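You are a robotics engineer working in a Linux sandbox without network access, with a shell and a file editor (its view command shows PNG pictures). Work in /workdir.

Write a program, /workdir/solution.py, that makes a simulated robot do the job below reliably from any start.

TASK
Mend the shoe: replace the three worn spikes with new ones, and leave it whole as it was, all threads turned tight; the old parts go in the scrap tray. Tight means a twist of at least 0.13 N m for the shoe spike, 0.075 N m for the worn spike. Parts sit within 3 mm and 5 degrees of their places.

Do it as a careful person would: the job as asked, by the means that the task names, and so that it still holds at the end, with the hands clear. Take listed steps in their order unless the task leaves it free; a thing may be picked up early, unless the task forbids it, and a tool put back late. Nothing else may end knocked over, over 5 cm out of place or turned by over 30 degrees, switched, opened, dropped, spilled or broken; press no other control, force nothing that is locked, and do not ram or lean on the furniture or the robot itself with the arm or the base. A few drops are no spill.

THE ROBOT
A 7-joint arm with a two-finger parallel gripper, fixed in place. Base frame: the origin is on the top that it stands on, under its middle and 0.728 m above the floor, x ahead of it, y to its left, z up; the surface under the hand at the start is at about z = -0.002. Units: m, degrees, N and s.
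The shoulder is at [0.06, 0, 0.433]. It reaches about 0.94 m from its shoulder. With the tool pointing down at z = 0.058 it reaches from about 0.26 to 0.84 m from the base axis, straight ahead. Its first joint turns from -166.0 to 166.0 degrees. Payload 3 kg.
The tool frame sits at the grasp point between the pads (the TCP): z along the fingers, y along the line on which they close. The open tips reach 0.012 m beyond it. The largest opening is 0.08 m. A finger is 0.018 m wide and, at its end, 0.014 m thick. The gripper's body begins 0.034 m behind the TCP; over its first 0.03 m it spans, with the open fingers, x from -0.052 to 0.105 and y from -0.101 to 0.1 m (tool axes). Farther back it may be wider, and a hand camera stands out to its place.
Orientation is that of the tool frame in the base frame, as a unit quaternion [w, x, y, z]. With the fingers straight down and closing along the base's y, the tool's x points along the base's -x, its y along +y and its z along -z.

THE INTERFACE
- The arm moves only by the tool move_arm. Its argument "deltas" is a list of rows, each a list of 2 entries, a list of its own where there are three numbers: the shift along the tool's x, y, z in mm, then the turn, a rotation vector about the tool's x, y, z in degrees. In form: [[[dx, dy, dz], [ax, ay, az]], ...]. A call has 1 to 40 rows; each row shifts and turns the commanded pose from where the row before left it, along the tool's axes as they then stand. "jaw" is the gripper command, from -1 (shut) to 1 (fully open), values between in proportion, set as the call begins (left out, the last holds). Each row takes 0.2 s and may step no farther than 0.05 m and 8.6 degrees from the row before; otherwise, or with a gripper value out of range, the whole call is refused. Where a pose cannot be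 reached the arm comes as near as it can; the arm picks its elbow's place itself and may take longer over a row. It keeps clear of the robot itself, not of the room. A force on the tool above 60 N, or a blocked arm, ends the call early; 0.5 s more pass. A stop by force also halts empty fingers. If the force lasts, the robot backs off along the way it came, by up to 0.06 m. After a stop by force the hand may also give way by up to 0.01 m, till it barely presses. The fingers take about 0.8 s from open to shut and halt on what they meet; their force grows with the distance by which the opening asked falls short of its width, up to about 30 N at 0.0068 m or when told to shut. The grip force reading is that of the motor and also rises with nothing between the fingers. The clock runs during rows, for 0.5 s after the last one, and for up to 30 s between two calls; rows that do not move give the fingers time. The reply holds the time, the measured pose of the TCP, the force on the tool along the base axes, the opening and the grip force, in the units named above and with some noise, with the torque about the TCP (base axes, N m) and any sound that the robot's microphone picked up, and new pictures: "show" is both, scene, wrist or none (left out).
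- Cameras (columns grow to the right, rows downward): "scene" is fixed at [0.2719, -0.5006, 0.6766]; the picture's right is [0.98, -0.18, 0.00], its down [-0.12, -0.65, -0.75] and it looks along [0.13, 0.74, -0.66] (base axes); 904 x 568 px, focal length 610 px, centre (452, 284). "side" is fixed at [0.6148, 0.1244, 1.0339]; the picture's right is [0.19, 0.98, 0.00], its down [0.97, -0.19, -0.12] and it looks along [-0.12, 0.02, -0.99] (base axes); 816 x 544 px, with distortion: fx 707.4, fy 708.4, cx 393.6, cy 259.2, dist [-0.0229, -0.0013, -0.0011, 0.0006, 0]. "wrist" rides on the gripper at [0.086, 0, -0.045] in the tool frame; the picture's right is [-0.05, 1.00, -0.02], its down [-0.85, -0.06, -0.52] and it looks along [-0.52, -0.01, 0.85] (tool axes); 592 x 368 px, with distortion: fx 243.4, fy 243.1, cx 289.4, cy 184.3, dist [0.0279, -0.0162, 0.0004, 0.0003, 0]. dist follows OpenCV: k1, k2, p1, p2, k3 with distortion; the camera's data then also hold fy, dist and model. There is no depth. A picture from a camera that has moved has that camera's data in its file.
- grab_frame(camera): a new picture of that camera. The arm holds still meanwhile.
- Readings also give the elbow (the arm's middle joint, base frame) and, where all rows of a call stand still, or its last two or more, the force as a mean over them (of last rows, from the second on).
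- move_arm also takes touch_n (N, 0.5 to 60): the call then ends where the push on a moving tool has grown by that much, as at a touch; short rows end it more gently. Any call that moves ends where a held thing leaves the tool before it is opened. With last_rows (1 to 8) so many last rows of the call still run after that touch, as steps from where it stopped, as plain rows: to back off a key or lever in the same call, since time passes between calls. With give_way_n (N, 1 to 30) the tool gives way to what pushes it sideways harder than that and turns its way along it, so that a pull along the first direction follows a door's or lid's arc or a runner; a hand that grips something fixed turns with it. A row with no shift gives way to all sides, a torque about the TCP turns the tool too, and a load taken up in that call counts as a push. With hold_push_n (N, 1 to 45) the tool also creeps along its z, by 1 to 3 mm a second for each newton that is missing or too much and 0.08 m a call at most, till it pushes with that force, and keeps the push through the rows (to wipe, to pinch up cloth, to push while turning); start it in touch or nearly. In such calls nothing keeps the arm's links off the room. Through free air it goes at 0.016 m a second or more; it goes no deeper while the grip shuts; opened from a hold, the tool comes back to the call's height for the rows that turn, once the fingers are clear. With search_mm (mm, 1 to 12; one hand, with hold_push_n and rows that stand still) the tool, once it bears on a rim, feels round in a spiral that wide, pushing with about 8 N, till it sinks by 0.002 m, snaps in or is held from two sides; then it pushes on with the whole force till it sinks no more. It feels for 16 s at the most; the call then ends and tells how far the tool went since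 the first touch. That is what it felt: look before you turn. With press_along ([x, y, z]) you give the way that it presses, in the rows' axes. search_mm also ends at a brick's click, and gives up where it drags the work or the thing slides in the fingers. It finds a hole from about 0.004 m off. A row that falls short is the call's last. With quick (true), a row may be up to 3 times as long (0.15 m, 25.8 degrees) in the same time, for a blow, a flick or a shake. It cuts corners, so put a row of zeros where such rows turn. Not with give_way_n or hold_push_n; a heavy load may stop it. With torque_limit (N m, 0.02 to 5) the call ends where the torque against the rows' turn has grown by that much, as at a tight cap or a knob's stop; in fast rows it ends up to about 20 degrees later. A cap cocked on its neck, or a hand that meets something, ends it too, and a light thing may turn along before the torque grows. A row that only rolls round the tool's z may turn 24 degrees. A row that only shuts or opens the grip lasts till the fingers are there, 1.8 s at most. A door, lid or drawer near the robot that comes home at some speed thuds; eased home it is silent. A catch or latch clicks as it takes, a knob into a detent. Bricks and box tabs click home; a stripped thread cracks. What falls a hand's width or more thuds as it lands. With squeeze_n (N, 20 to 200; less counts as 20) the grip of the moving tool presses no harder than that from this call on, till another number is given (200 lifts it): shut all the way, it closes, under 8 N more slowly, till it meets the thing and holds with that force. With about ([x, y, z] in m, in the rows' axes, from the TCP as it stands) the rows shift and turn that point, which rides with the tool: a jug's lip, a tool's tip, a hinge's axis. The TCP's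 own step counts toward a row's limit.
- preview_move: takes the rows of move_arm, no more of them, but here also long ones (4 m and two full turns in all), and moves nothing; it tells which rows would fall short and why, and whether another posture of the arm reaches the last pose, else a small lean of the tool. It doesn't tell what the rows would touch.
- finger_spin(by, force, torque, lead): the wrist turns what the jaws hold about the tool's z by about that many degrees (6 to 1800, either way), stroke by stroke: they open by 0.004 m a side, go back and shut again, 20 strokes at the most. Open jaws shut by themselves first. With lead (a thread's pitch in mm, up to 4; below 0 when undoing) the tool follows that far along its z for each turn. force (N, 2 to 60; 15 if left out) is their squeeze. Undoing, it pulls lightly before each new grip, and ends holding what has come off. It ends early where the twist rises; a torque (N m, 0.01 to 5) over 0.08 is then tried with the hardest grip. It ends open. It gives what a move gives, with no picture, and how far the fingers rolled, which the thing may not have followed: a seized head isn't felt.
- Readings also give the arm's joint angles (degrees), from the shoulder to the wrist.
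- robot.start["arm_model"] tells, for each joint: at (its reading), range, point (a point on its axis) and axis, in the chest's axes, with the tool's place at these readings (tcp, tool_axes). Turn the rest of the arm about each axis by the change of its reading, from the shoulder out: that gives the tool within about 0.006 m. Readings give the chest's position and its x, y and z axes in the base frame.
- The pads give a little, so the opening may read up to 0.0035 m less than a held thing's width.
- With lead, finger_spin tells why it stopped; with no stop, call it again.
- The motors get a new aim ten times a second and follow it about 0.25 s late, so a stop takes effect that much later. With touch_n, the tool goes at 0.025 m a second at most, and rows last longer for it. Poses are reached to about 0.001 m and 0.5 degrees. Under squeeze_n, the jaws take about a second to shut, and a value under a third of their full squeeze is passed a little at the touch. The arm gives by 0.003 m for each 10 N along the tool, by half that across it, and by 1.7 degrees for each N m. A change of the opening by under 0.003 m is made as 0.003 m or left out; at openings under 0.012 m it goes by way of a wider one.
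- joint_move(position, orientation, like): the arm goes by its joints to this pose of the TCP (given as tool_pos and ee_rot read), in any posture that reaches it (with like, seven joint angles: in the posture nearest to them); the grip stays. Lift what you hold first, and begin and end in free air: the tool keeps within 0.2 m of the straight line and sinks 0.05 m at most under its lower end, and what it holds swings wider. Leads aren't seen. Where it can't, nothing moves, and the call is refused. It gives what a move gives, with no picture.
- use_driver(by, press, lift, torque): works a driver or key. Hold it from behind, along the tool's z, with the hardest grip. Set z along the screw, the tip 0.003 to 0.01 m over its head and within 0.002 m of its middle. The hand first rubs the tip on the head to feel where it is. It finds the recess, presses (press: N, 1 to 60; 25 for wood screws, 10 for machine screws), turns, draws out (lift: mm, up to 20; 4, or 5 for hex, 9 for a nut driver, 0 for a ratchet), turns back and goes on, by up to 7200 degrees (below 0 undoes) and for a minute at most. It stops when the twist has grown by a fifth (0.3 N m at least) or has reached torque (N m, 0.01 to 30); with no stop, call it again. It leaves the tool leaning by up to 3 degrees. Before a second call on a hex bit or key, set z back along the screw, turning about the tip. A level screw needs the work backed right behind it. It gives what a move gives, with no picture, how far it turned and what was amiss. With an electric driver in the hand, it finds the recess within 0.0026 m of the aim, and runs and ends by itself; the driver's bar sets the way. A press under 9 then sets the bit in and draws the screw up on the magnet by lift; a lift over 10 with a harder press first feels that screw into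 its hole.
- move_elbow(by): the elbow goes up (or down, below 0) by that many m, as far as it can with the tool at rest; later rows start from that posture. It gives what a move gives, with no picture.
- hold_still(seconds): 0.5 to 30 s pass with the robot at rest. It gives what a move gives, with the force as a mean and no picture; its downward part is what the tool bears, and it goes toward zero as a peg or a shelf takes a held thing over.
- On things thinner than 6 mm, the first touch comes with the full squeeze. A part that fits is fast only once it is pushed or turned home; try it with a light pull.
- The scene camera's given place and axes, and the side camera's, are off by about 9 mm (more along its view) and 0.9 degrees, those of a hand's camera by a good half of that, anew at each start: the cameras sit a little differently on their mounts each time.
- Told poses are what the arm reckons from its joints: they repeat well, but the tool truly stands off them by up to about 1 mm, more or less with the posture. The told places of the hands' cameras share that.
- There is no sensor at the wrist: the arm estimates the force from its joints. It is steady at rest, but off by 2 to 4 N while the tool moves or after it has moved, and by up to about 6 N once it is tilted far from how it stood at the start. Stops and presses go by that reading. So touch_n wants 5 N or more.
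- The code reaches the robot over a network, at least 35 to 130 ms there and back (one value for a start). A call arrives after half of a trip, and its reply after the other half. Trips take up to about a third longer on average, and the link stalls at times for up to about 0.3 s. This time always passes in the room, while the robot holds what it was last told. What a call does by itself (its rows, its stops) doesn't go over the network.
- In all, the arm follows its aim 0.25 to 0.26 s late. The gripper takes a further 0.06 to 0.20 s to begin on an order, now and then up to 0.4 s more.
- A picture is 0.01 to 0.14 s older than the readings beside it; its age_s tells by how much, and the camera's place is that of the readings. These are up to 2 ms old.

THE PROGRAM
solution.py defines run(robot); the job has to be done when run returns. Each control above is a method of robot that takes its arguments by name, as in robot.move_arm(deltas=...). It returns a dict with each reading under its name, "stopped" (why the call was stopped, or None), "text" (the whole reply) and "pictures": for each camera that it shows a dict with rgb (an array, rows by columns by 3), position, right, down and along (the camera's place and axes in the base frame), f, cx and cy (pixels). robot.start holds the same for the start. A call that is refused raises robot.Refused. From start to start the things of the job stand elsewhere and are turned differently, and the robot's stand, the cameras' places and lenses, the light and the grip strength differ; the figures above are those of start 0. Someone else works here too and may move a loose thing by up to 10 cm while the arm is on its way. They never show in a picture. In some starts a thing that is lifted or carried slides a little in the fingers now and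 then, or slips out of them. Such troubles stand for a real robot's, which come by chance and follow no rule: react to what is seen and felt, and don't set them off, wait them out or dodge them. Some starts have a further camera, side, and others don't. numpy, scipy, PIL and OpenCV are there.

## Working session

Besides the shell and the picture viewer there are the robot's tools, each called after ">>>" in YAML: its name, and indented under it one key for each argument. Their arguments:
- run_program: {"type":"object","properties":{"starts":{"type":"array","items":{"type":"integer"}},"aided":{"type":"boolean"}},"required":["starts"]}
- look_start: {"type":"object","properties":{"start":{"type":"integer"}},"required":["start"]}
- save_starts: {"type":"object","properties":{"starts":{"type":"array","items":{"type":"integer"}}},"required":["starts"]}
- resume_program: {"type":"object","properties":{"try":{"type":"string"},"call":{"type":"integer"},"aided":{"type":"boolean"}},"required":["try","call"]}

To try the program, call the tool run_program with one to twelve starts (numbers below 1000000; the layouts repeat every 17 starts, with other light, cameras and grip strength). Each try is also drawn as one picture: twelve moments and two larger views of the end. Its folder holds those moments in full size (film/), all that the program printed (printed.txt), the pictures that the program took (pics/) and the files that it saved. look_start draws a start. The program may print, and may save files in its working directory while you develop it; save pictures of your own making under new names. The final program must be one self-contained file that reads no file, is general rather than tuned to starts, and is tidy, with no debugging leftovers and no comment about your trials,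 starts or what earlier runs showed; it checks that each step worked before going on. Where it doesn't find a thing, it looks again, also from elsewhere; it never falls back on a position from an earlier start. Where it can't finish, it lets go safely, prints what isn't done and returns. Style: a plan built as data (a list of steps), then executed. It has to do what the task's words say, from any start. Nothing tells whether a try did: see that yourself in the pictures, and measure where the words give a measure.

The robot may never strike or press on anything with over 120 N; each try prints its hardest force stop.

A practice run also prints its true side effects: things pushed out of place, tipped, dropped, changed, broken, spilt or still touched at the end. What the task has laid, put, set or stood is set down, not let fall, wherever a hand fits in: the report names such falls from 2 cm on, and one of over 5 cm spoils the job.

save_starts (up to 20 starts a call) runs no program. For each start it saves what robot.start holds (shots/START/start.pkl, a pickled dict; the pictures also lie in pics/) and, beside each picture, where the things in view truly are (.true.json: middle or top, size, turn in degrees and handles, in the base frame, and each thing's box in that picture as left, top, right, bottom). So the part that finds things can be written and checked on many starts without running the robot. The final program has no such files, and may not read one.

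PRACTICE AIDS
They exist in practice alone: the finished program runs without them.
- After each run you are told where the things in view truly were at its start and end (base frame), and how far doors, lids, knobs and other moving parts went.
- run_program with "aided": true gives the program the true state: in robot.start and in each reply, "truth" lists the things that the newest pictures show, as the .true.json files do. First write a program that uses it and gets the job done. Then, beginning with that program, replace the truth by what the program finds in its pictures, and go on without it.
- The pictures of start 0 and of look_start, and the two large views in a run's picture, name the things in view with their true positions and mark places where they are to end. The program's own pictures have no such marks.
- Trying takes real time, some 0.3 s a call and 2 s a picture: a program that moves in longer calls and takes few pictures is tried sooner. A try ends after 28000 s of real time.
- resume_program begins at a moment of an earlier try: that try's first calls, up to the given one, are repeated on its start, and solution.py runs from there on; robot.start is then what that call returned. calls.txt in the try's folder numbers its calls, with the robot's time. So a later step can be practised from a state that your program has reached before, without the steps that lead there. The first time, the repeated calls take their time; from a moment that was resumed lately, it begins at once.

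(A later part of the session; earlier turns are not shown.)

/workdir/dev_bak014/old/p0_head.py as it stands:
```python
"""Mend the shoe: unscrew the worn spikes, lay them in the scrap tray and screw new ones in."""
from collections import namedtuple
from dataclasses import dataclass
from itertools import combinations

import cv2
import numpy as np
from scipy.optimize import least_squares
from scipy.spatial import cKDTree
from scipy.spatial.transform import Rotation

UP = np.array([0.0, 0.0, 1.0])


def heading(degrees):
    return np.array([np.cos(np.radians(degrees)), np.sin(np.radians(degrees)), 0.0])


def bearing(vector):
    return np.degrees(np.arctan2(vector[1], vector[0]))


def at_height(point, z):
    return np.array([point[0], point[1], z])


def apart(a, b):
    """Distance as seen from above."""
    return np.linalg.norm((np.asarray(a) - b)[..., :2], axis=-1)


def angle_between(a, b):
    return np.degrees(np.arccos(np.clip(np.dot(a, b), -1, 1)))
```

```bash
cd /workdir/dev; ls; wc -l p*.py
```

```text
build.py
cl.py
collect.py
data.py
ed.py
lg.py
lib0.py
lib1.py
mont.py
mounts.pkl
old
p0_head.py
p1_vis.py
p2_room.py
p3_arm.py
p4_job.py
sheet.py
sm.py
t1.py
t10.py
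t11.py
t12.py
t13.py
t14.py
t15.py
t16.py
t17.py
t18.py
t19.py
t2.py
t20.py
t21.py
t22.py
t23.py
t24.py
t25.py
t26.py
t27.py
t28.py
t29.py
t3.py
t30.py
t31.py
t32.py
t33.py
t34.py
t35.py
t36.py
t37.py
t38.py
t39.py
t4.py
t5.py
t6.py
t7.py
t8.py
t9.py
tr.py
x_drop.py
x_jm.py
x_slide.py
   69 p0_head.py
  418 p1_vis.py
  141 p2_room.py
  432 p3_arm.py
  541 p4_job.py
 1601 total
```

```bash
cd /workdir/dev; cat p0_head.py p1_vis.py
```

```text
"""Mend the shoe: unscrew the worn spikes, lay them in the scrap tray and screw new ones in.

Lengths are in metres and angles in degrees. A spike's place is the middle of its head.
"""
import heapq
from collections import namedtuple
from contextlib import suppress
from dataclasses import dataclass, replace
from functools import cached_property, partial
from itertools import chain, combinations, islice, product

import cv2
import numpy as np
from scipy.optimize import least_squares
from scipy.spatial import ConvexHull, cKDTree
from scipy.spatial.transform import Rotation
from scipy.special import expit

UP = np.array([0.0, 0.0, 1.0])
SHOULDER = np.array([0.06, 0.0, 0.433])
NO_POINTS = np.empty((0, 3))
import pickle, time, traceback  # dev
np.set_printoptions(suppress=True, precision=4, linewidth=200)  # dev
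DEV = dict(pics=[], file=None, clock=0)  # dev
def true(tag, p, axes=np.eye(3)):  # dev
    T = [t for t in DEV.get('truth') or [] if t['name'] in ('shoe spike', 'worn spike')]  # dev
    if T: t = min(T, key=lambda t: np.linalg.norm(t['centre'] - p)); log('TRUE', tag, t['name'], t['centre'], 'est-true', ((p - t['centre'] - 0.12 * t['size'][0] * UP) @ axes * 1000).round(1), 'tilt', t['tilt'], 'yaw', t['yaw'], t['size'][0])  # dev
def log(*a): print('%6.1f %4.0f' % (DEV['clock'], time.process_time()), *a, file=DEV['file'], flush=True)  # dev


class Trouble(Exception):
    """A step did not work out."""


class Stuck(Trouble):
    """The arm met something or fell short of its place."""


class Slipped(Trouble):
    """The fingers lost what they held."""


def heading(degrees):
    return np.array([np.cos(np.radians(degrees)), np.sin(np.radians(degrees)), 0.0])


def bearing(vector):
    return np.degrees(np.arctan2(vector[1], vector[0]))


def at_height(point, z):
    return np.array([point[0], point[1], z])


def apart(a, b):
    """Distance as seen from above."""
    return np.linalg.norm((np.asarray(a) - b)[..., :2], axis=-1)


def angle_between(a, b):
    return np.degrees(np.arccos(np.clip(np.dot(a, b), -1, 1)))


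def circle(radius, z=0.0, count=18):
    return np.array([radius * heading(360 * i / count) + z * UP for i in range(count)])


def corners(box):
    return np.array(list(product(*box)))
from p0_head import *  # part
# ---------------------------------------------------------------- pictures

USUAL_RADIUS = 0.0115
USUAL_SOLE_HEIGHT = 0.14
MOUNT_SPREAD = np.array([0.004, 0.004, 0.006, 0.008, 0.008, 0.008])


class View:
    """An undistorted picture with the place and axes (right, down, along) of its camera."""

    def __init__(self, picture, mount=(0.0,) * 6, pose=None):
        self.pose = pose
        self.f = picture["f"]
        self.lens = np.array([[self.f, 0, picture["cx"]], [0, picture.get("fy", self.f), picture["cy"]], [0, 0, 1]])
        self.rgb = np.asarray(picture["rgb"], np.float32)
        self.usable = np.ones(self.rgb.shape[:2], np.uint8)
        if "dist" in picture:
            distortion = np.asarray(picture["dist"], float)
            self.rgb, self.usable = (cv2.undistort(image, self.lens, distortion) for image in (self.rgb, self.usable))
        self.size = self.rgb.shape[1::-1]
        self.told_place = np.asarray(picture["position"], float)
        self.told_turn = Rotation.from_matrix(np.column_stack([picture[k] for k in ("right", "down", "along")]))
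        self.correct(mount)

    def correct(self, mount):
        """Apply the error of the camera's mount: a shift and a turn in its own axes."""
        self.place = self.told_place + self.told_turn.apply(mount[:3])
        self.axes = (self.told_turn * Rotation.from_rotvec(mount[3:])).as_matrix()

    def hide(self, body):
        cv2.fillConvexPoly(self.usable, cv2.convexHull(self.pixel(body).astype(np.int32)), 0)

    def depth(self, points):
        return (points - self.place) @ self.axes[:, 2]

    def pixel(self, points):
        seen = (points - self.place) @ self.axes @ self.lens.T
        return seen[..., :2] / np.maximum(seen[..., 2:], 1e-4)

    def ray(self, pixels):
        pixels = np.asarray(pixels, float)
        rays = np.concatenate([pixels, np.ones_like(pixels[..., :1])], -1) @ np.linalg.inv(self.lens).T @ self.axes.T
        return rays / np.linalg.norm(rays, axis=-1, keepdims=True)

    def on_level(self, pixels, z):
        rays = self.ray(pixels)
        return self.place + rays * ((z - self.place[2]) / np.minimum(rays[..., 2], -1e-3))[..., None]

    def from_level(self, z):
        """The homography that takes (x, y) on a level plane to pixels."""
        return self.lens @ self.axes.T @ np.column_stack([[1, 0, 0], [0, 1, 0], z * UP - self.place])

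    def nearest_in_line(self, point, expected):
        """Of all places that look the same as the point, the one nearest to the expected place."""
        ray = self.ray(self.pixel(point))
        return point + ray * (ray @ (expected - point))

    def patch(self, pixel, half):
        return cv2.getRectSubPix(self.rgb, (2 * half + 1,) * 2, tuple(np.clip(pixel, 0, self.size).tolist()))

    def colours(self, points):
        """The colours seen at points in the room, and which of them are in plain view."""
        pixels = self.pixel(points)
        within = np.all((pixels >= 0) & (pixels < self.size), axis=1)
        return sample(self.rgb, pixels), within & (sample(self.usable, pixels) > 0)


def sample(image, pixels):
    batches = np.array_split(np.asarray(pixels, np.float32), 1 + len(pixels) // 30000)
    return np.concatenate([cv2.remap(image, batch[None], None, cv2.INTER_LINEAR, borderMode=cv2.BORDER_REPLICATE)[0]
                           for batch in batches])


def warmth(rgb):
    """High on orange and tan, near zero on grey, below zero on blue."""
    return (rgb[..., 0] - rgb[..., 2]) / (rgb[..., 0] + rgb[..., 2] + 25)


def orangeness(rgb):
    """High on bright orange alone."""
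    red, green, blue = np.moveaxis(rgb, -1, 0)
    return (red - 0.8 * green - 0.2 * blue) / (red + green + 130)


def vividness(rgb):
    """Sets orange off from wood, in light and shade alike."""
    return (rgb[..., 0] - rgb[..., 1]) / (rgb[..., 0] + rgb[..., 1] + 40) + 0.5 * warmth(rgb)


def belonging(rgb, cover):
    """How well each pixel's colour fits in with the covered pixels rather than the others, from 0 to 1."""
    traits = np.column_stack([np.log(rgb.reshape(-1, 3) / 100 + 0.15), np.ones(cover.size)])
    weights, damping = np.zeros(4), 2e-5 * cover.size
    for _ in range(8):
        share = expit(traits @ weights)
        bend = traits.T * (share * (1 - share)) @ traits + damping * np.eye(4)
        weights += np.linalg.solve(bend, traits.T @ (cover.ravel() - share) - damping * weights)
    return expit(traits @ weights).reshape(cover.shape)


def outlines(image, level):
    """The outer borders of the patches that lie above a level, each with its area."""
    found, _ = cv2.findContours((image > level).astype(np.uint8), cv2.RETR_LIST, cv2.CHAIN_APPROX_NONE)
    areas = [-cv2.contourArea(outline, oriented=True) for outline in found]
    return [(outline[:, 0], area) for outline, area in zip(found, areas) if area >= 12]


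# ---------------------------------------------------------------- spikes from afar

Blob = namedtuple("Blob", "view pixel radius inside around")


def blobs(view, image, levels, z, contrast):
    """Patches of a spike's size, were they at height z, in which the image exceeds its surroundings."""
    image = cv2.GaussianBlur(image, (0, 0), 0.7)
    round_about = circle(1.0, count=24)[:, :2]
    found = []
    for level in levels:
        for outline, area in outlines(image, level):
            middle, reach = cv2.minEnclosingCircle(outline)
            size = np.sqrt(area / np.pi) + 0.5
            if size < 0.68 * reach:
                continue
            inner, outer = middle + 0.7 * (outline - middle), middle + (1.15 * reach + 2) * round_about
            high, low = np.median(sample(image, inner)), np.median(sample(image, outer))
            if high < low + contrast or outer.min() < -2 or np.any(outer.max(0) > np.add(view.size, 1)):
                continue
            if 0.6 < size * view.depth(view.on_level(middle, z)) / (view.f * USUAL_RADIUS) < 1.45:
                colours = (np.median(sample(view.rgb, pixels), 0) for pixels in (inner, outer))
                found.append((abs(level - (high + low) / 2), Blob(view, outline.mean(0), size, *colours)))
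    kept = []
    for _, blob in sorted(found, key=lambda entry: entry[0]):
        if all(np.linalg.norm(blob.pixel - other.pixel) > other.radius for other in kept):
            kept.append(blob)
    return kept


def sole_blobs(view, z=USUAL_SOLE_HEIGHT):
    """Spikes of either colour against the grey sole."""
    return [blob for blob in blobs(view, warmth(view.rgb), np.arange(0.0, 0.45, 0.05), z, 0.17)
            if warmth(blob.around) < 0.14 and warmth(blob.inside) > 0.12]


def orange_blobs(view, z):
    return [blob for blob in blobs(view, orangeness(view.rgb), np.arange(0.08, 0.3, 0.015), z, 0.033)
            if orangeness(blob.inside) > 0.13]


def new_blobs(view, earlier, z):
    """Patches of a spike's size, were they at height z, that an earlier picture from the same place lacks."""
    to_earlier = earlier.from_level(z) @ np.linalg.inv(view.from_level(z))
    before = cv2.warpPerspective(earlier.rgb, to_earlier, view.size, flags=cv2.INTER_LINEAR | cv2.WARP_INVERSE_MAP)
    ratio = cv2.GaussianBlur(np.log((view.rgb + 20) / (before + 20)), (0, 0), 1.5)
    change = np.linalg.norm(ratio - np.median(ratio, (0, 1)), axis=2) * view.usable

    def contrast(rgb, blob):
        return np.log(sample(rgb, blob.pixel + blob.radius * corners([np.linspace(-1.2, 1.2, 13)] * 2)) + 20).std(0).sum()

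    return [blob for blob in blobs(view, change, np.geomspace(0.06, 1.0, 14), z, 0.07)
            if contrast(view.rgb, blob) > contrast(before, blob)]


def button(blob):
    """The pixel of the dark button in a spike's middle."""
    half = int(1.2 * blob.radius) + 2
    red = cv2.resize(blob.view.patch(blob.pixel, half)[..., 0], None, fx=5, fy=5, interpolation=cv2.INTER_CUBIC)
    width = 2 * int(2.2 * blob.radius) + 1
    dip = cv2.morphologyEx(red, cv2.MORPH_BLACKHAT, cv2.getStructuringElement(cv2.MORPH_ELLIPSE, (width, width)))
    offsets = (np.indices(dip.shape)[::-1].transpose(1, 2, 0) - 2) / 5 - half
    smooth = cv2.GaussianBlur(dip, (0, 0), 0.7 * blob.radius) * (np.linalg.norm(offsets, axis=2) < 0.45 * blob.radius)
    middle = offsets.reshape(-1, 2)[smooth.argmax()]
    for _ in range(3):
        near = np.linalg.norm(offsets - middle, axis=2) < 0.4 * blob.radius
        weight = np.clip(dip[near] / max(dip[near].max(), 1e-6) - 0.35, 1e-9, 0.4)
        middle = weight @ offsets[near] / weight.sum()
    return blob.pixel + middle


@dataclass(eq=False)
class Spot:
    """A point in the room with the blobs that show it."""
    place: np.ndarray
    blobs: list

    @property
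    def orangeness(self):
        return np.median([orangeness(blob.inside) for blob in self.blobs])

    @property
    def radius(self):
        return np.median([blob.radius * blob.view.depth(self.place) / blob.view.f for blob in self.blobs])

    def centred(self):
        """The place by the spike's button, which a partly hidden outline doesn't put off."""
        origins = np.array([blob.view.place for blob in self.blobs])
        rays = np.array([blob.view.ray(button(blob)) for blob in self.blobs])
        while len(rays) >= 3:
            place = crossing(origins, rays)
            misses = np.linalg.norm(np.cross(place - origins, rays), axis=1)
            if misses.max() < 0.001:
                return place
            origins, rays = (np.delete(rows, misses.argmax(), 0) for rows in (origins, rays))
        return self.place


def crossing(origins, rays):
    """The point nearest to a bundle of rays; leading axes hold several bundles."""
    across = np.eye(3) - rays[..., :, None] * rays[..., None, :]
    return np.linalg.solve(across.sum(-3) + 1e-9 * np.eye(3), (across @ origins[..., None]).sum(-3))[..., 0]


def spots(seen, heights, tolerance, least):
    """The points within a range of heights on which the blobs of at least so many views agree, surest first."""
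    numbers = np.unique([id(blob.view) for blob in seen], return_inverse=True)[1]
    pairs = [[i, j] for i, j in combinations(range(len(seen)), 2) if numbers[i] != numbers[j]]
    if not pairs:
        return []
    origins = np.array([blob.view.place for blob in seen])
    rays = np.array([blob.view.ray(blob.pixel) for blob in seen])
    points = crossing(origins[pairs], rays[pairs])
    gaps = np.linalg.norm(np.cross(points[:, None] - origins[pairs], rays[pairs]), axis=2).sum(1)
    points = points[(points[:, 2] > heights[0]) & (points[:, 2] < heights[1]) & (gaps < tolerance)]
    misses = np.linalg.norm(np.cross(points[:, None] - origins, rays), axis=2) / tolerance
    votes = np.where(misses < 1, 1 - 0.5 * misses, 0)
    of_view = [np.flatnonzero(numbers == number) for number in np.unique(numbers)]
    found = []
    while len(points):
        best = votes[sum(votes[:, group].max(1) for group in of_view).argmax()]
        members = [group[best[group].argmax()] for group in of_view if best[group].any()]
        if len(members) < least:
            break
        spot = Spot(crossing(origins[members], rays[members]), [seen[i] for i in members])
        if all(apart(spot.place, other.place) > 1.5 * USUAL_RADIUS for other in found):
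            found.append(spot)
        votes[:, members] = 0
    return found


def calibrate(marks, felt_height=None):
    """The wrist camera's mount error, from the buttons of spikes seen from many sides.

    The marks' places are refined along with it; felt_height is that of the first mark, where it is known by touch.
    """
    seen = {}
    for number, mark in enumerate(marks):
        for blob in mark.blobs:
            if blob.view.ray(blob.pixel)[2] < -0.7:
                seen.setdefault(blob.view, []).append([number, *button(blob)])
    seen = {view: np.array(rows) for view, rows in seen.items()}
    guess = np.concatenate([np.zeros(6)] + [mark.place for mark in marks])

    def misses(unknowns):
        mount, places = unknowns[:6], unknowns[6:].reshape(-1, 3)
        errors = [0.3 * mount / MOUNT_SPREAD, unknowns - guess]
        if felt_height is not None:
            errors.append([(places[0, 2] - felt_height) / 0.0007])
        for view, rows in seen.items():
            view.correct(mount)
            off = (view.pixel(places[rows[:, 0].astype(int)]) - rows[:, 1:]).ravel()
            errors.append(off / (1 + 4 * off ** 2) ** 0.3)
        return np.concatenate(errors)

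    best = least_squares(misses, guess, x_scale=0.001, max_nfev=25).x
    log('calibrate', len(marks), best[:6] * 1000, 'px', np.median(np.abs(misses(best))))  # dev
    for mark, place in zip(marks, best[6:].reshape(-1, 3)):
        mark.place = place
    return best[:6]


# ---------------------------------------------------------------- a new spike from close by

# The parts of a new spike in units of its radius, each with 1 where it is orange.
HEAD_TOP, STEM_END = 0.385, 0.865
STEM = np.vstack([circle(0.33, -STEM_END), circle(0.33, -0.43)]), 1
DISC = np.vstack([circle(1.0, -0.43), circle(1.0, -0.22), circle(0.8, -0.08)]), 1
LUG = [[r, side * half_width, z] for side in (-1, 1)
       for r, half_width, z in ((0.49, 0.2, -0.15), (0.98, 0.2, -0.2), (0.84, 0.15, 0.42), (1.01, 0.15, 0.34))]
CROWN = [(Rotation.from_euler("z", a, degrees=True).apply(LUG), 1) for a in range(0, 360, 60)]
CROWN.append((np.vstack([circle(0.21, -0.1), circle(0.21, 0.15)]), 0))
# A spike rests on its stem, on stem and rim, on its side or on its lugs.
RESTING_TILTS = 0, 28, 90, 180


class Match(namedtuple("Match", "likeness place axes")):
    @property
    def axis(self):
        return self.axes[:, 2]

    @property
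    def unsteadiness(self):
        return min(25, *np.abs(angle_between(self.axis, UP) - np.array(RESTING_TILTS)))


def drawing(view, place, axes, radius, pixel, half):
    """Where a new spike would show orange in the patch round a pixel."""
    canvas = np.zeros((4 * (2 * half + 1),) * 2, np.uint8)
    eye = (view.place - place) @ axes
    crown = sorted(CROWN, key=lambda part: part[0].mean(0)[:2] @ eye[:2])
    for points, shade in [STEM, DISC, *crown] if eye[2] > 0 else [*crown, DISC, STEM]:
        drawn = 4 * (view.pixel(place + radius * points @ axes.T) - pixel + half) + 1.5
        cv2.fillConvexPoly(canvas, cv2.convexHull((16 * drawn).astype(np.int32)), 255 * shade, shift=4)
    small = cv2.resize(canvas, None, fx=0.25, fy=0.25, interpolation=cv2.INTER_AREA)
    return cv2.GaussianBlur(small.astype(np.float32) / 255, (0, 0), 0.8)


def match(view, guess, radius, resting):
    """The place and axes of the new spike, resting or held, that the view shows near a guessed place."""
    pixel, size = view.pixel(guess), view.f * radius / view.depth(guess)
    half, slack = int(1.45 * size), int(0.7 * size)
    vivid = vividness(view.patch(pixel, half + slack))
    top = np.percentile(vivid, 93)
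    vivid = np.clip(vivid, 0.4 * top, top)
    tries = []
    for tilt, spin in product(range(0, 181, 15), range(0, 60, 15)):
        for way in np.linspace(0, 360, 1 + int(21 * np.sin(np.radians(tilt))), endpoint=False):
            axes = Rotation.from_euler("ZYZ", [way, tilt, spin], degrees=True).as_matrix()
            scores = cv2.matchTemplate(vivid, drawing(view, guess, axes, radius, pixel, half), cv2.TM_CCOEFF_NORMED)
            _, score, _, corner = cv2.minMaxLoc(scores)
            place = view.place + view.ray(pixel + corner - slack) * np.linalg.norm(guess - view.place)
            tries.append(Match(score, place, axes))
    rough = heapq.nlargest(3, tries, key=lambda fit: fit.likeness)
    best = max((refine(view, fit.place, fit.axes, radius, half) for fit in rough), key=lambda fit: fit.likeness)
    # A spike has the same outline when mirrored in depth; only from the side of its lugs is the dark button seen.
    ray = view.ray(view.pixel(best.place))
    twin = refine(view, best.place, (best.axes - 2 * np.outer(ray, ray @ best.axes)) * [1, -1, 1], radius, half)
    front, back = sorted([best, twin], key=lambda fit: fit.axis @ ray)
    middle, disc = (view.colours(front.place + radius * points @ front.axes.T)[0][:, 0]
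                    for points in (circle(0.12, 0.1), circle(0.6, -0.1)))
    darkness = 0.65 - middle.min() / (np.median(disc) + 1)
    lead = front.likeness - back.likeness + 0.05 * darkness - 0.002 * resting * (front.unsteadiness - back.unsteadiness)
    return front if lead > 0 else back


def refine(view, place, axes, radius, half):
    """Shift and turn the drawn spike until it covers the orange in the picture."""
    pixel = view.pixel(place)
    ray = view.ray(pixel)

    def moved(step):
        return place + 0.0003 * (step[:3] + 4 * ray * (ray @ step[:3])), cv2.Rodrigues(0.04 * step[3:])[0] @ axes

    def drawn(step):
        return drawing(view, *moved(step), radius, pixel, half)

    cover = drawn(np.zeros(6))
    orange = cv2.GaussianBlur(belonging(view.patch(pixel, half), cover), (0, 0), 0.7)
    for _ in range(10):
        slopes = np.column_stack([(drawn(step) - drawn(-step)).ravel() / 2 for step in np.eye(6)])
        step = np.linalg.lstsq(slopes, (orange - cover).ravel().astype(float), rcond=0.01)[0]
        place, axes = moved(np.clip(step, -2, 2))
        cover = drawn(np.zeros(6))
    return Match(np.corrcoef(orange.ravel(), cover.ravel())[0, 1], place, axes)


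# ---------------------------------------------------------------- the scrap tray

TRAY_RIM, TRAY_FLOOR = 0.023, 0.003
TRAY_GRID = 0.003


@dataclass(eq=False)
class Tray:
    """The blue square tray: its middle at table height, half its width, its turn and its warmth."""
    middle: np.ndarray
    half: float
    turn: float
    shade: float

    def points(self, local, height):
        return self.middle + np.asarray(local) @ [heading(self.turn), heading(self.turn + 90)] + height * UP

    def border(self, inset, height):
        ways = circle(1.0, count=80)[:, :2]
        return self.points((self.half - inset) * ways / np.linalg.norm(ways, 8, axis=1, keepdims=True), height)

    def is_blue(self, colours):
        return warmth(colours) < 0.3 * self.shade

    def stands_in(self, view):
        colours, shown = view.colours(self.border(0.009, TRAY_RIM / 2))
        return shown.sum() > 20 and self.is_blue(colours[shown]).mean() > 0.75

    def contents(self, views):
        """A grid of points on what lies in the tray."""
        line = np.arange(0.009 - self.half, self.half - 0.009, TRAY_GRID)
        grid = self.points(list(product(line, line)), 0.011)
        votes = sum(shown * np.where(self.is_blue(colours), -1, 1)
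                    for colours, shown in (view.colours(grid) for view in views))
        taken = (votes > 0).reshape(len(line), -1).astype(np.uint8)
        return grid[cv2.morphologyEx(taken, cv2.MORPH_OPEN, np.ones((3, 3)), borderValue=0).ravel() > 0]


def blue_squares(view, table):
    image = cv2.GaussianBlur(-warmth(view.rgb), (0, 0), 1.0)
    found = []
    for level in np.arange(0.05, 0.5, 0.05):
        for outline, area in outlines(image, level):
            if area < 400 or area < 0.8 * cv2.contourArea(cv2.convexHull(outline)):
                continue
            hull = cv2.convexHull(view.on_level(outline, table + 0.7 * TRAY_RIM)[:, :2].astype(np.float32))
            middle, sides, turn = cv2.minAreaRect(hull)
            if max(0.08, 0.82 * max(sides)) < min(sides) < 0.15 and cv2.contourArea(hull) > 0.89 * np.prod(sides):
                shade = -np.median(sample(image, 0.8 * outline + 0.2 * outline.mean(0)))
                found.append(Tray(at_height(middle, table), min(sides) / 2, turn, shade))
    return found


def find_tray(views, table):
    """The blue square on which the views agree, or None."""
    squares = [square for view in views for square in blue_squares(view, table)]
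    groups = [[other for other in squares if apart(square.middle, other.middle) < 0.015] for square in squares]
    group = max(groups, key=len, default=[])
    if len(group) < 2:
        return None
    middle, half, shade = (np.median([getattr(square, name) for square in group], 0)
                           for name in ("middle", "half", "shade"))
    return Tray(middle, half, bearing(sum(heading(4 * square.turn) for square in group)) / 4, shade)
```

```bash
cd /workdir/dev; cat p2_room.py; sed -n 1,200p p3_arm.py
```

```text
from p1_vis import *  # part
# ---------------------------------------------------------------- what stands in the way

PEDESTAL = (-0.2, 0.15), (-0.22, 0.22), (0.102,)
TALLEST = 0.42


def grain(view):
    """A view's texture with its contrast evened out, and the rows and columns of its edges."""
    usable = cv2.erode(view.usable, np.ones((11, 11)))
    grey = np.sqrt(view.rgb.mean(2) + 10)
    detail = cv2.GaussianBlur(grey, (0, 0), 0.8) - cv2.GaussianBlur(grey, (0, 0), 2.5)
    edges = cv2.Canny(cv2.GaussianBlur((15 * grey).astype(np.uint8), (0, 0), 1), 14, 28, L2gradient=True)
    return usable * detail / np.sqrt(cv2.GaussianBlur(detail ** 2, (0, 0), 3) + 0.0016), np.nonzero(edges * usable)


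def edge_points(view, others, grains):
    """The view's edges in space: each lies at the height at which the other views look most like it."""
    texture, edges = grains[view]
    eye, base = view.place[2], np.median([apart(other.place, view.place) for other in others])
    nearness = np.arange(1 / (eye + 0.8), 1 / max(0.12, eye - TALLEST), 1.5 / (view.f * base))
    alike = np.zeros((len(nearness), len(others), len(edges[0])), np.float32)
    for (i, z), (j, other) in product(enumerate(eye - 1 / nearness), enumerate(others)):
        warped = cv2.warpPerspective(grains[other][0], other.from_level(z) @ np.linalg.inv(view.from_level(z)),
                                     view.size, flags=cv2.INTER_LINEAR | cv2.WARP_INVERSE_MAP)
        shared, whole = (cv2.blur(image, (11, 11))[edges] for image in (warped * texture, warped ** 2 + texture ** 2))
        alike[i, j] = 2 * shared / (whole + 0.1)
    total = np.maximum(alike, 0.3).sum(1)
    best, each = 1 + total[1:-1].argmax(0), np.arange(total.shape[1])
    below, peak, above = (total[best + step, each] for step in (-1, 0, 1))
    rival = np.max(total * (np.abs(np.arange(len(nearness))[:, None] - best) > 3), axis=0)
    sure = ((alike[best, :, each] > 0.7).sum(1) >= 2) & (peak > rival + 0.15)
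    between = best + np.clip((above - below) / (4 * peak - 2 * above - 2 * below + 1e-6), -0.5, 0.5)
    heights = eye - 1 / np.interp(between, np.arange(len(nearness)), nearness)
    return view.on_level(np.column_stack(edges[::-1])[sure], heights[sure])


def relief(views):
    """The edge points on which at least two of a set of views, taken at about one height, agree."""
    if len(views) < 3:
        return NO_POINTS
    grains = {view: grain(view) for view in views}
    clouds = [edge_points(view, sorted(views, key=lambda other: apart(other.place, view.place))[1:5], grains)
              for view in views]
    points, reach = np.vstack(clouds), 0.018 * views[0].place[2]
    support = sum(cKDTree(cloud).query(points, k=3, distance_upper_bound=reach)[0][:, -1] < 1 for cloud in clouds)
    return points[support >= 2]


def bare_table(view, table_warmth):
    """The pixels in and round which a view shows nothing but the table."""
    busy = (np.abs(cv2.GaussianBlur(warmth(view.rgb), (0, 0), 1) - table_warmth) > 0.1).astype(np.uint8)
    busy[grain(view)[1]] = 1
    return 1 - cv2.dilate(busy, np.ones((5, 5)))


def walls(views, table, table_warmth):
    """Points on the walls: they stand on lines beyond which the views show grey instead of table or floor."""
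    span = np.arange(-1.3, 1.3, 0.02)
    grid = corners([span, span, [table]])
    grid = grid[(apart(grid, SHOULDER) < 1.3) & ((grid[:, 0] > 0.2) | (np.abs(grid[:, 1]) > 0.3))]
    votes = sum(shown * np.sign(0.65 * table_warmth - warmth(colours))
                for colours, shown in (view.colours(grid) for view in views))
    worth = (votes > 0) - 2 * (votes < 0)
    ways, steps = circle(1.0, count=180), np.arange(0.15, 1.4, 0.01)
    found = [NO_POINTS]
    while True:
        strips = np.array([np.histogram(grid @ way, steps, weights=worth)[0] for way in ways])
        beyond = np.cumsum(strips[:, ::-1], axis=1)[:, ::-1]
        i, j = np.unravel_index(beyond.argmax(), beyond.shape)
        if beyond[i, j] < 150:
            break
        face = corners([[steps[j] - 0.02], np.arange(-1.1, 1.1, 0.03), np.arange(table, 1.0, 0.03)])
        found.append(face @ [ways[i], np.cross(UP, ways[i]), UP])
        worth[grid @ ways[i] >= steps[j]] = 0
    points = np.vstack(found)
    return points[(apart(points, SHOULDER) > 0.3) & (np.linalg.norm(points - SHOULDER, axis=1) < 1.1)]


def columns(tops, table):
    """Fill the space under each point, down to the table."""
    tops = tops[np.argsort(-tops[:, 2])]
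    layers = [tops[np.unique(np.round(tops[:, :2] / 0.005), axis=0, return_index=True)[1]]]
    coarse = tops[np.unique(np.round(tops[:, :2] / 0.008), axis=0, return_index=True)[1]]
    layers += [coarse[coarse[:, 2] > z] * [1, 1, 0] + z * UP for z in np.arange(table + 0.012, TALLEST, 0.015)]
    return np.vstack(layers)


class Room:
    """The table's height and outline, the tops of the things on it, and what is fixed: walls, pedestal, cameras."""

    def __init__(self, cameras):
        self.table = 0.0
        self.tops = self.ground = NO_POINTS
        self.edges = np.array([[0.0, 0.0, -1.0]])
        self.witnesses = []
        plate = corners([np.linspace(*PEDESTAL[0], 25), np.linspace(*PEDESTAL[1], 32), PEDESTAL[2]])
        housings = [camera + corners([(-0.05, 0.0, 0.05)] * 3) for camera in cameras]
        self.gear = np.vstack([plate, plate - 0.04 * UP, plate - 0.08 * UP, *housings])
        self.fixed = self.solid = self.gear

    def begin(self, views, middle, table=0.0, tops=NO_POINTS):
        """Start the map afresh; the views, which show the table round the middle, will weed out false points."""
        self.table, self.tops, self.ground = table, tops, NO_POINTS
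        table_warmth = np.median([warmth(view.colours(at_height(middle, table) + circle(0.2))[0]) for view in views])
        self.witnesses = [(view, bare_table(view, table_warmth)) for view in views]
        self.fixed = self.solid = np.vstack([self.gear, walls(views, table, table_warmth)])

    def forget(self, middle, radius, height):
        """Drop what was known of the things round a place, up to a height."""
        self.tops = self.tops[(apart(self.tops, middle) > radius) | (self.tops[:, 2] > height)]

    def seen_through(self, points):
        """For each point, the share of the first views that show the bare table in its place."""
        shown = np.array([view.colours(points)[1] for view, _ in self.witnesses])
        bare = np.array([sample(bare, view.pixel(points)) for view, bare in self.witnesses])
        return (shown * bare).sum(0) / (shown.sum(0) + 2)

    def learn(self, views, lowest=-1.0, highest=1.0):
        points = relief(views)
        points = points[(points[:, 2] > lowest) & (points[:, 2] < highest)]
        if len(points):
            height = points[:, 2] - self.table
            noise = 0.004 + 0.04 * (views[0].place[2] - self.table) ** 2
            through = [self.seen_through(points - share * height[:, None] * UP) for share in (0.0, 0.25, 0.5)]
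            false = (height > 0.055) & (through[0] > 0.07) & (np.mean(through, 0) > 0.17)
            self.tops = np.vstack([self.tops, points[(height > noise) & ~false]])
            self.ground = np.vstack([self.ground, points[np.abs(height) < noise]])
        if len(self.ground) > 20:
            self.edges = ConvexHull(self.ground[:, :2]).equations
        self.solid = np.vstack([self.fixed, columns(self.tops, self.table)])

    def around(self, place, radius):
        """The obstacles near a place, without the thing of that radius that is to be handled there."""
        own = (apart(self.tops, place) < radius) & (self.tops[:, 2] < place[2] + 0.028)
        points = np.vstack([self.fixed, columns(self.tops[~own], self.table)])
        return points[apart(points, place) < 0.36]

    def overhang(self, points):
        """How far each point lies beyond the part of the table that was seen; below zero within it."""
        return (points[:, :2] @ self.edges[:, :2].T + self.edges[:, 2]).max(1)
from p2_room import *  # part
# ---------------------------------------------------------------- the arm

FLANGE, KNUCKLE = -0.145 * UP, -0.22 * UP
KNUCKLE_REACH = 0.81
FINGERTIP = 0.012
WIDE_OPEN = 0.08
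STILL = [[0, 0, 0], [0, 0, 0]]
# The hand as boxes (x, y and z range in the tool frame): body, rear housing, camera, its stalk, flange.
HAND = np.array([[(-0.026, 0.026), (-0.102, 0.102), (-0.1, -0.034)],
                 [(-0.052, 0.0), (-0.02, 0.02), (-0.095, -0.05)],
                 [(0.07, 0.108), (-0.018, 0.018), (-0.075, -0.038)],
                 [(0.0, 0.07), (-0.01, 0.01), (-0.095, -0.06)],
                 [(-0.04, 0.04), (-0.095, 0.04), (-0.15, -0.1)]])
HAND_CORNERS = np.vstack([corners(box) for box in HAND])
TRAVEL_HEIGHTS = 0.21, 0.25, 0.31, 0.38, 0.46
LEAST_ROOM, FAIR_ROOM, AMPLE_ROOM = 0.001, 0.007, 0.025
TOUCH_N, GUARD_N = 6, 12
EASY_TWIST = 25
# Angles of joints 2, 4, 5 and 6 from which to seek the posture for a pose.
USUAL_POSTURE = 10, 135, 0, 35
LOW_POSTURES = (40, 155, 0, -15), USUAL_POSTURE, (40, 150, 120, 30), (40, 150, -120, 30)


@dataclass(frozen=True, eq=False)
class Pose:
    """The tool's place, its yaw, its lean about the line on which the fingers close, and that line's slope (roll).

    The wrist camera sits opposite to heading(yaw); a lean above zero lifts it and makes it look more steeply down.
    """
    place: np.ndarray
    yaw: float
    lean: float = 0.0
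    roll: float = 0.0

    @staticmethod
    def of(place, axes):
        lean, roll = bearing([-axes[2, 2], axes[2, 0]]), 90 - angle_between(axes[:, 1], UP)
        return Pose(np.array(place), bearing(axes[:, 1]) - 90, lean, roll)

    @staticmethod
    def putting(local, target, *angles):
        """The pose that brings a point of the tool frame to the target."""
        return Pose(target - Pose(target, *angles).axes @ local, *angles)

    @staticmethod
    def from_polar(reach, azimuth, z, twist, *tilts):
        return Pose(at_height(SHOULDER + reach * heading(azimuth), z), azimuth + twist, *tilts)

    @cached_property
    def polar(self):
        azimuth = bearing(self.place - SHOULDER)
        twist = (self.yaw - azimuth + 135) % 360 - 135
        return np.array([apart(self.place, SHOULDER), azimuth, self.place[2], twist, self.lean, self.roll])

    @cached_property
    def axes(self):
        return Rotation.from_euler("ZXY", [self.yaw, self.roll, 180 + self.lean], degrees=True).as_matrix()

    def carry(self, local):
        return self.place + local @ self.axes.T

    def local(self, points):
        return (points - self.place) @ self.axes

    def shifted(self, by):
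        return replace(self, place=self.place + by)

    def raised(self, by):
        return self.shifted(by * UP)

    def at_least(self, height):
        return self.raised(max(0.0, height - self.place[2]))

    def is_near(self, other, distance, angle):
        return np.linalg.norm(self.place - other.place) < distance and np.abs(self.polar - other.polar)[3:].max() < angle


def yaws(place, step=10):
    """The yaws that the last joint allows at a place."""
    return bearing(place - SHOULDER) + np.arange(-110, 201, step)


def line(start, end, step=0.025):
    """Poses from start to end, each within one row of the last, on a way that curves round the shoulder."""
    first, last = start.polar, end.polar
    change = last - first
    length = np.linalg.norm([change[0], np.radians(change[1]) * max(first[0], last[0]), change[2]])
    count = 1 + int(max(length / step, (abs(change[5]) + np.hypot(change[1] + change[3], change[4])) / 7.5))
    return [Pose.from_polar(*(first + change * (i + 1) / count)) for i in range(count)]


def finger_boxes(gap):
    return np.array([[(-0.009, 0.009), (-gap / 2 - 0.015, gap / 2 + 0.015), (-0.01, FINGERTIP)],
                     [(-0.011, 0.011), (-gap / 2 - 0.026, gap / 2 + 0.026), (-0.034, -0.01)]])


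def box_distance(points, boxes):
    beyond = np.maximum(np.abs(points[:, None] - boxes.mean(2)) - np.ptp(boxes, axis=2) / 2, 0)
    return np.sqrt(np.einsum("ijk,ijk->ij", beyond, beyond).min(initial=1.0))


def rod_distance(points, start, end):
    share = np.clip((points - start) @ (end - start) / np.sum((end - start) ** 2), 0, 1)
    return np.linalg.norm(points - start - share[:, None] * (end - start), axis=1).min(initial=1.0)


class Linkage:
    """The arm's geometry, for judging poses before going there."""

    def __init__(self, start):
        model, chest = start["arm_model"], np.array(start["chest position"])
        self.readings, self.limits, self.axes = (np.array(model[key], float) for key in ("at", "range", "axis"))
        self.points = np.vstack([model["point"], model["tcp"]]) + chest
        self.tool_axes = Rotation.from_matrix(np.transpose(model["tool_axes"])).as_matrix()

    def links(self, angles):
        """A point on each joint's axis and the tool's place, the joints' axes, and the tool's axes."""
        points, axes, tool_axes = self.points.copy(), self.axes.copy(), self.tool_axes
        for i, change in enumerate(np.radians(angles - self.readings)):
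            turn = cv2.Rodrigues(axes[i] * change)[0]
            points[i:], axes[i:] = (points[i:] - points[i]) @ turn.T + points[i], axes[i:] @ turn.T
            tool_axes = turn @ tool_axes
        return points, axes, tool_axes

    def posture(self, pose, angles, swivel=1.0):
        """The joint angles that reach a pose by the least change from the given ones; None if out of range.

        A swivel under 1 spares the third joint.
        """
        wanted, shares = pose.axes, np.array([1, 1, swivel, 1, 1, 1, 1])
        for _ in range(15):
            points, axes, tool_axes = self.links(angles)
            miss = np.concatenate([pose.place - points[7], 0.3 * cv2.Rodrigues(wanted @ tool_axes.T)[0][:, 0]])
            if np.linalg.norm(miss) < 0.001:
                return angles if np.all((angles > self.limits[:, 0] + 1) & (angles < self.limits[:, 1] - 1)) else None
            slopes = shares * np.vstack([np.cross(axes, points[7] - points[:7]).T, 0.3 * axes.T])
            step = shares * np.degrees(slopes.T @ np.linalg.solve(slopes @ slopes.T + 1e-4 * np.eye(6), miss))
            angles = angles + step * min(1, 20 / np.abs(step).max())
        return None

    def likely_posture(self, pose):
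        """The joint angles for a pose, coming from a posture with the elbow up; None if it is out of reach."""
        if np.linalg.norm(pose.carry(KNUCKLE) - SHOULDER) > KNUCKLE_REACH:
            return None
        _, azimuth, z, twist = pose.polar[:4]
        seeds, swivel = (LOW_POSTURES, 1.0) if z < 0.12 else ([USUAL_POSTURE], 0.4)
        for upper, lower, roll, wrist in seeds:
            last = (225 - twist - roll) % 360 - 225
            angles = self.posture(pose, np.array([azimuth, upper, 0, lower, roll, wrist, last]), swivel)
            if angles is not None and abs(angles[2]) < 55:
                return angles
        return None

    def clearance(self, pose, angles, obstacles):
        """The distance from the wrist and the forearm to the nearest obstacle."""
        points, axes, _ = self.links(angles)
        flange, knuckle = pose.carry(FLANGE), pose.carry(KNUCKLE)
        elbow, wrist, fork = points[3], points[5], points[5] + 0.075 * axes[5]
        rods = (flange, knuckle, 0.045), (knuckle, wrist, 0.049), (wrist, fork, 0.051), (fork, elbow, 0.052)
        high = obstacles[obstacles[:, 2] > min(flange[2], wrist[2], fork[2]) - 0.09]
        return min(rod_distance(high, start, end) - radius for start, end, radius in rods)


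class Arm:
    """Moves the tool clear of the things in the room, and notices when the fingers lose what they hold."""

    def __init__(self, robot, room):
        self.robot, self.room, self.reading = robot, room, robot.start
        self.linkage = Linkage(robot.start)
        self.mount = np.zeros(6)
        self.carrying = False
        self.aim, self.missed = self.pose, []
        view = View(robot.start["pictures"]["wrist"])
        self.camera = self.pose.local(view.place)
        self.camera_tilt = angle_between(view.axes[:, 2], self.pose.axes[:, 2])

    @property
    def pose(self):
        return Pose.of(self.reading["tool_pos"], Rotation.from_quat(np.roll(self.reading["ee_rot"], -1)).as_matrix())

    @property
    def angles(self):
        return np.array(self.reading["joint angles"])

    @property
    def gap(self):
        return self.reading["finger_gap"]

    def do(self, control, **arguments):
        """Run one of the robot's controls; returns why it stopped early, or an empty text."""
        assert DEV['clock'] < 1900 and DEV.get('troubles', 0) < 9, 'dev cut-off'  # dev
        self.reading = getattr(self.robot, control)(**arguments)
        r = self.reading; DEV['clock'] = r['clock']; DEV['truth'] = r.get('truth')  # dev
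        ex = [l for l in r['text'].split('\n') if not l.startswith(('chest', 'elbow', 'joint', 'force:', 'clock', 'tool_pos', 'ee_rot', 'mean f', 'wrist_t', 'finger_gap', 'grip_f', 'strokes'))]  # dev
        log('   !' if ex else '   .', control, {a: len(b) if a == 'deltas' else np.round(b, 2).tolist() for a, b in arguments.items()}, r['tool_pos'], self.pose.polar[3:].round(), r['finger_gap'], r['force'], r['wrist_torque'][2], np.round(r['joint angles']).astype(int).tolist(), *ex)  # dev
        if self.carrying and self.gap < 0.003:
            self.carrying = False
            self.do("hold_still", seconds=2)
            raise Slipped("the spike slipped out of the fingers")
```

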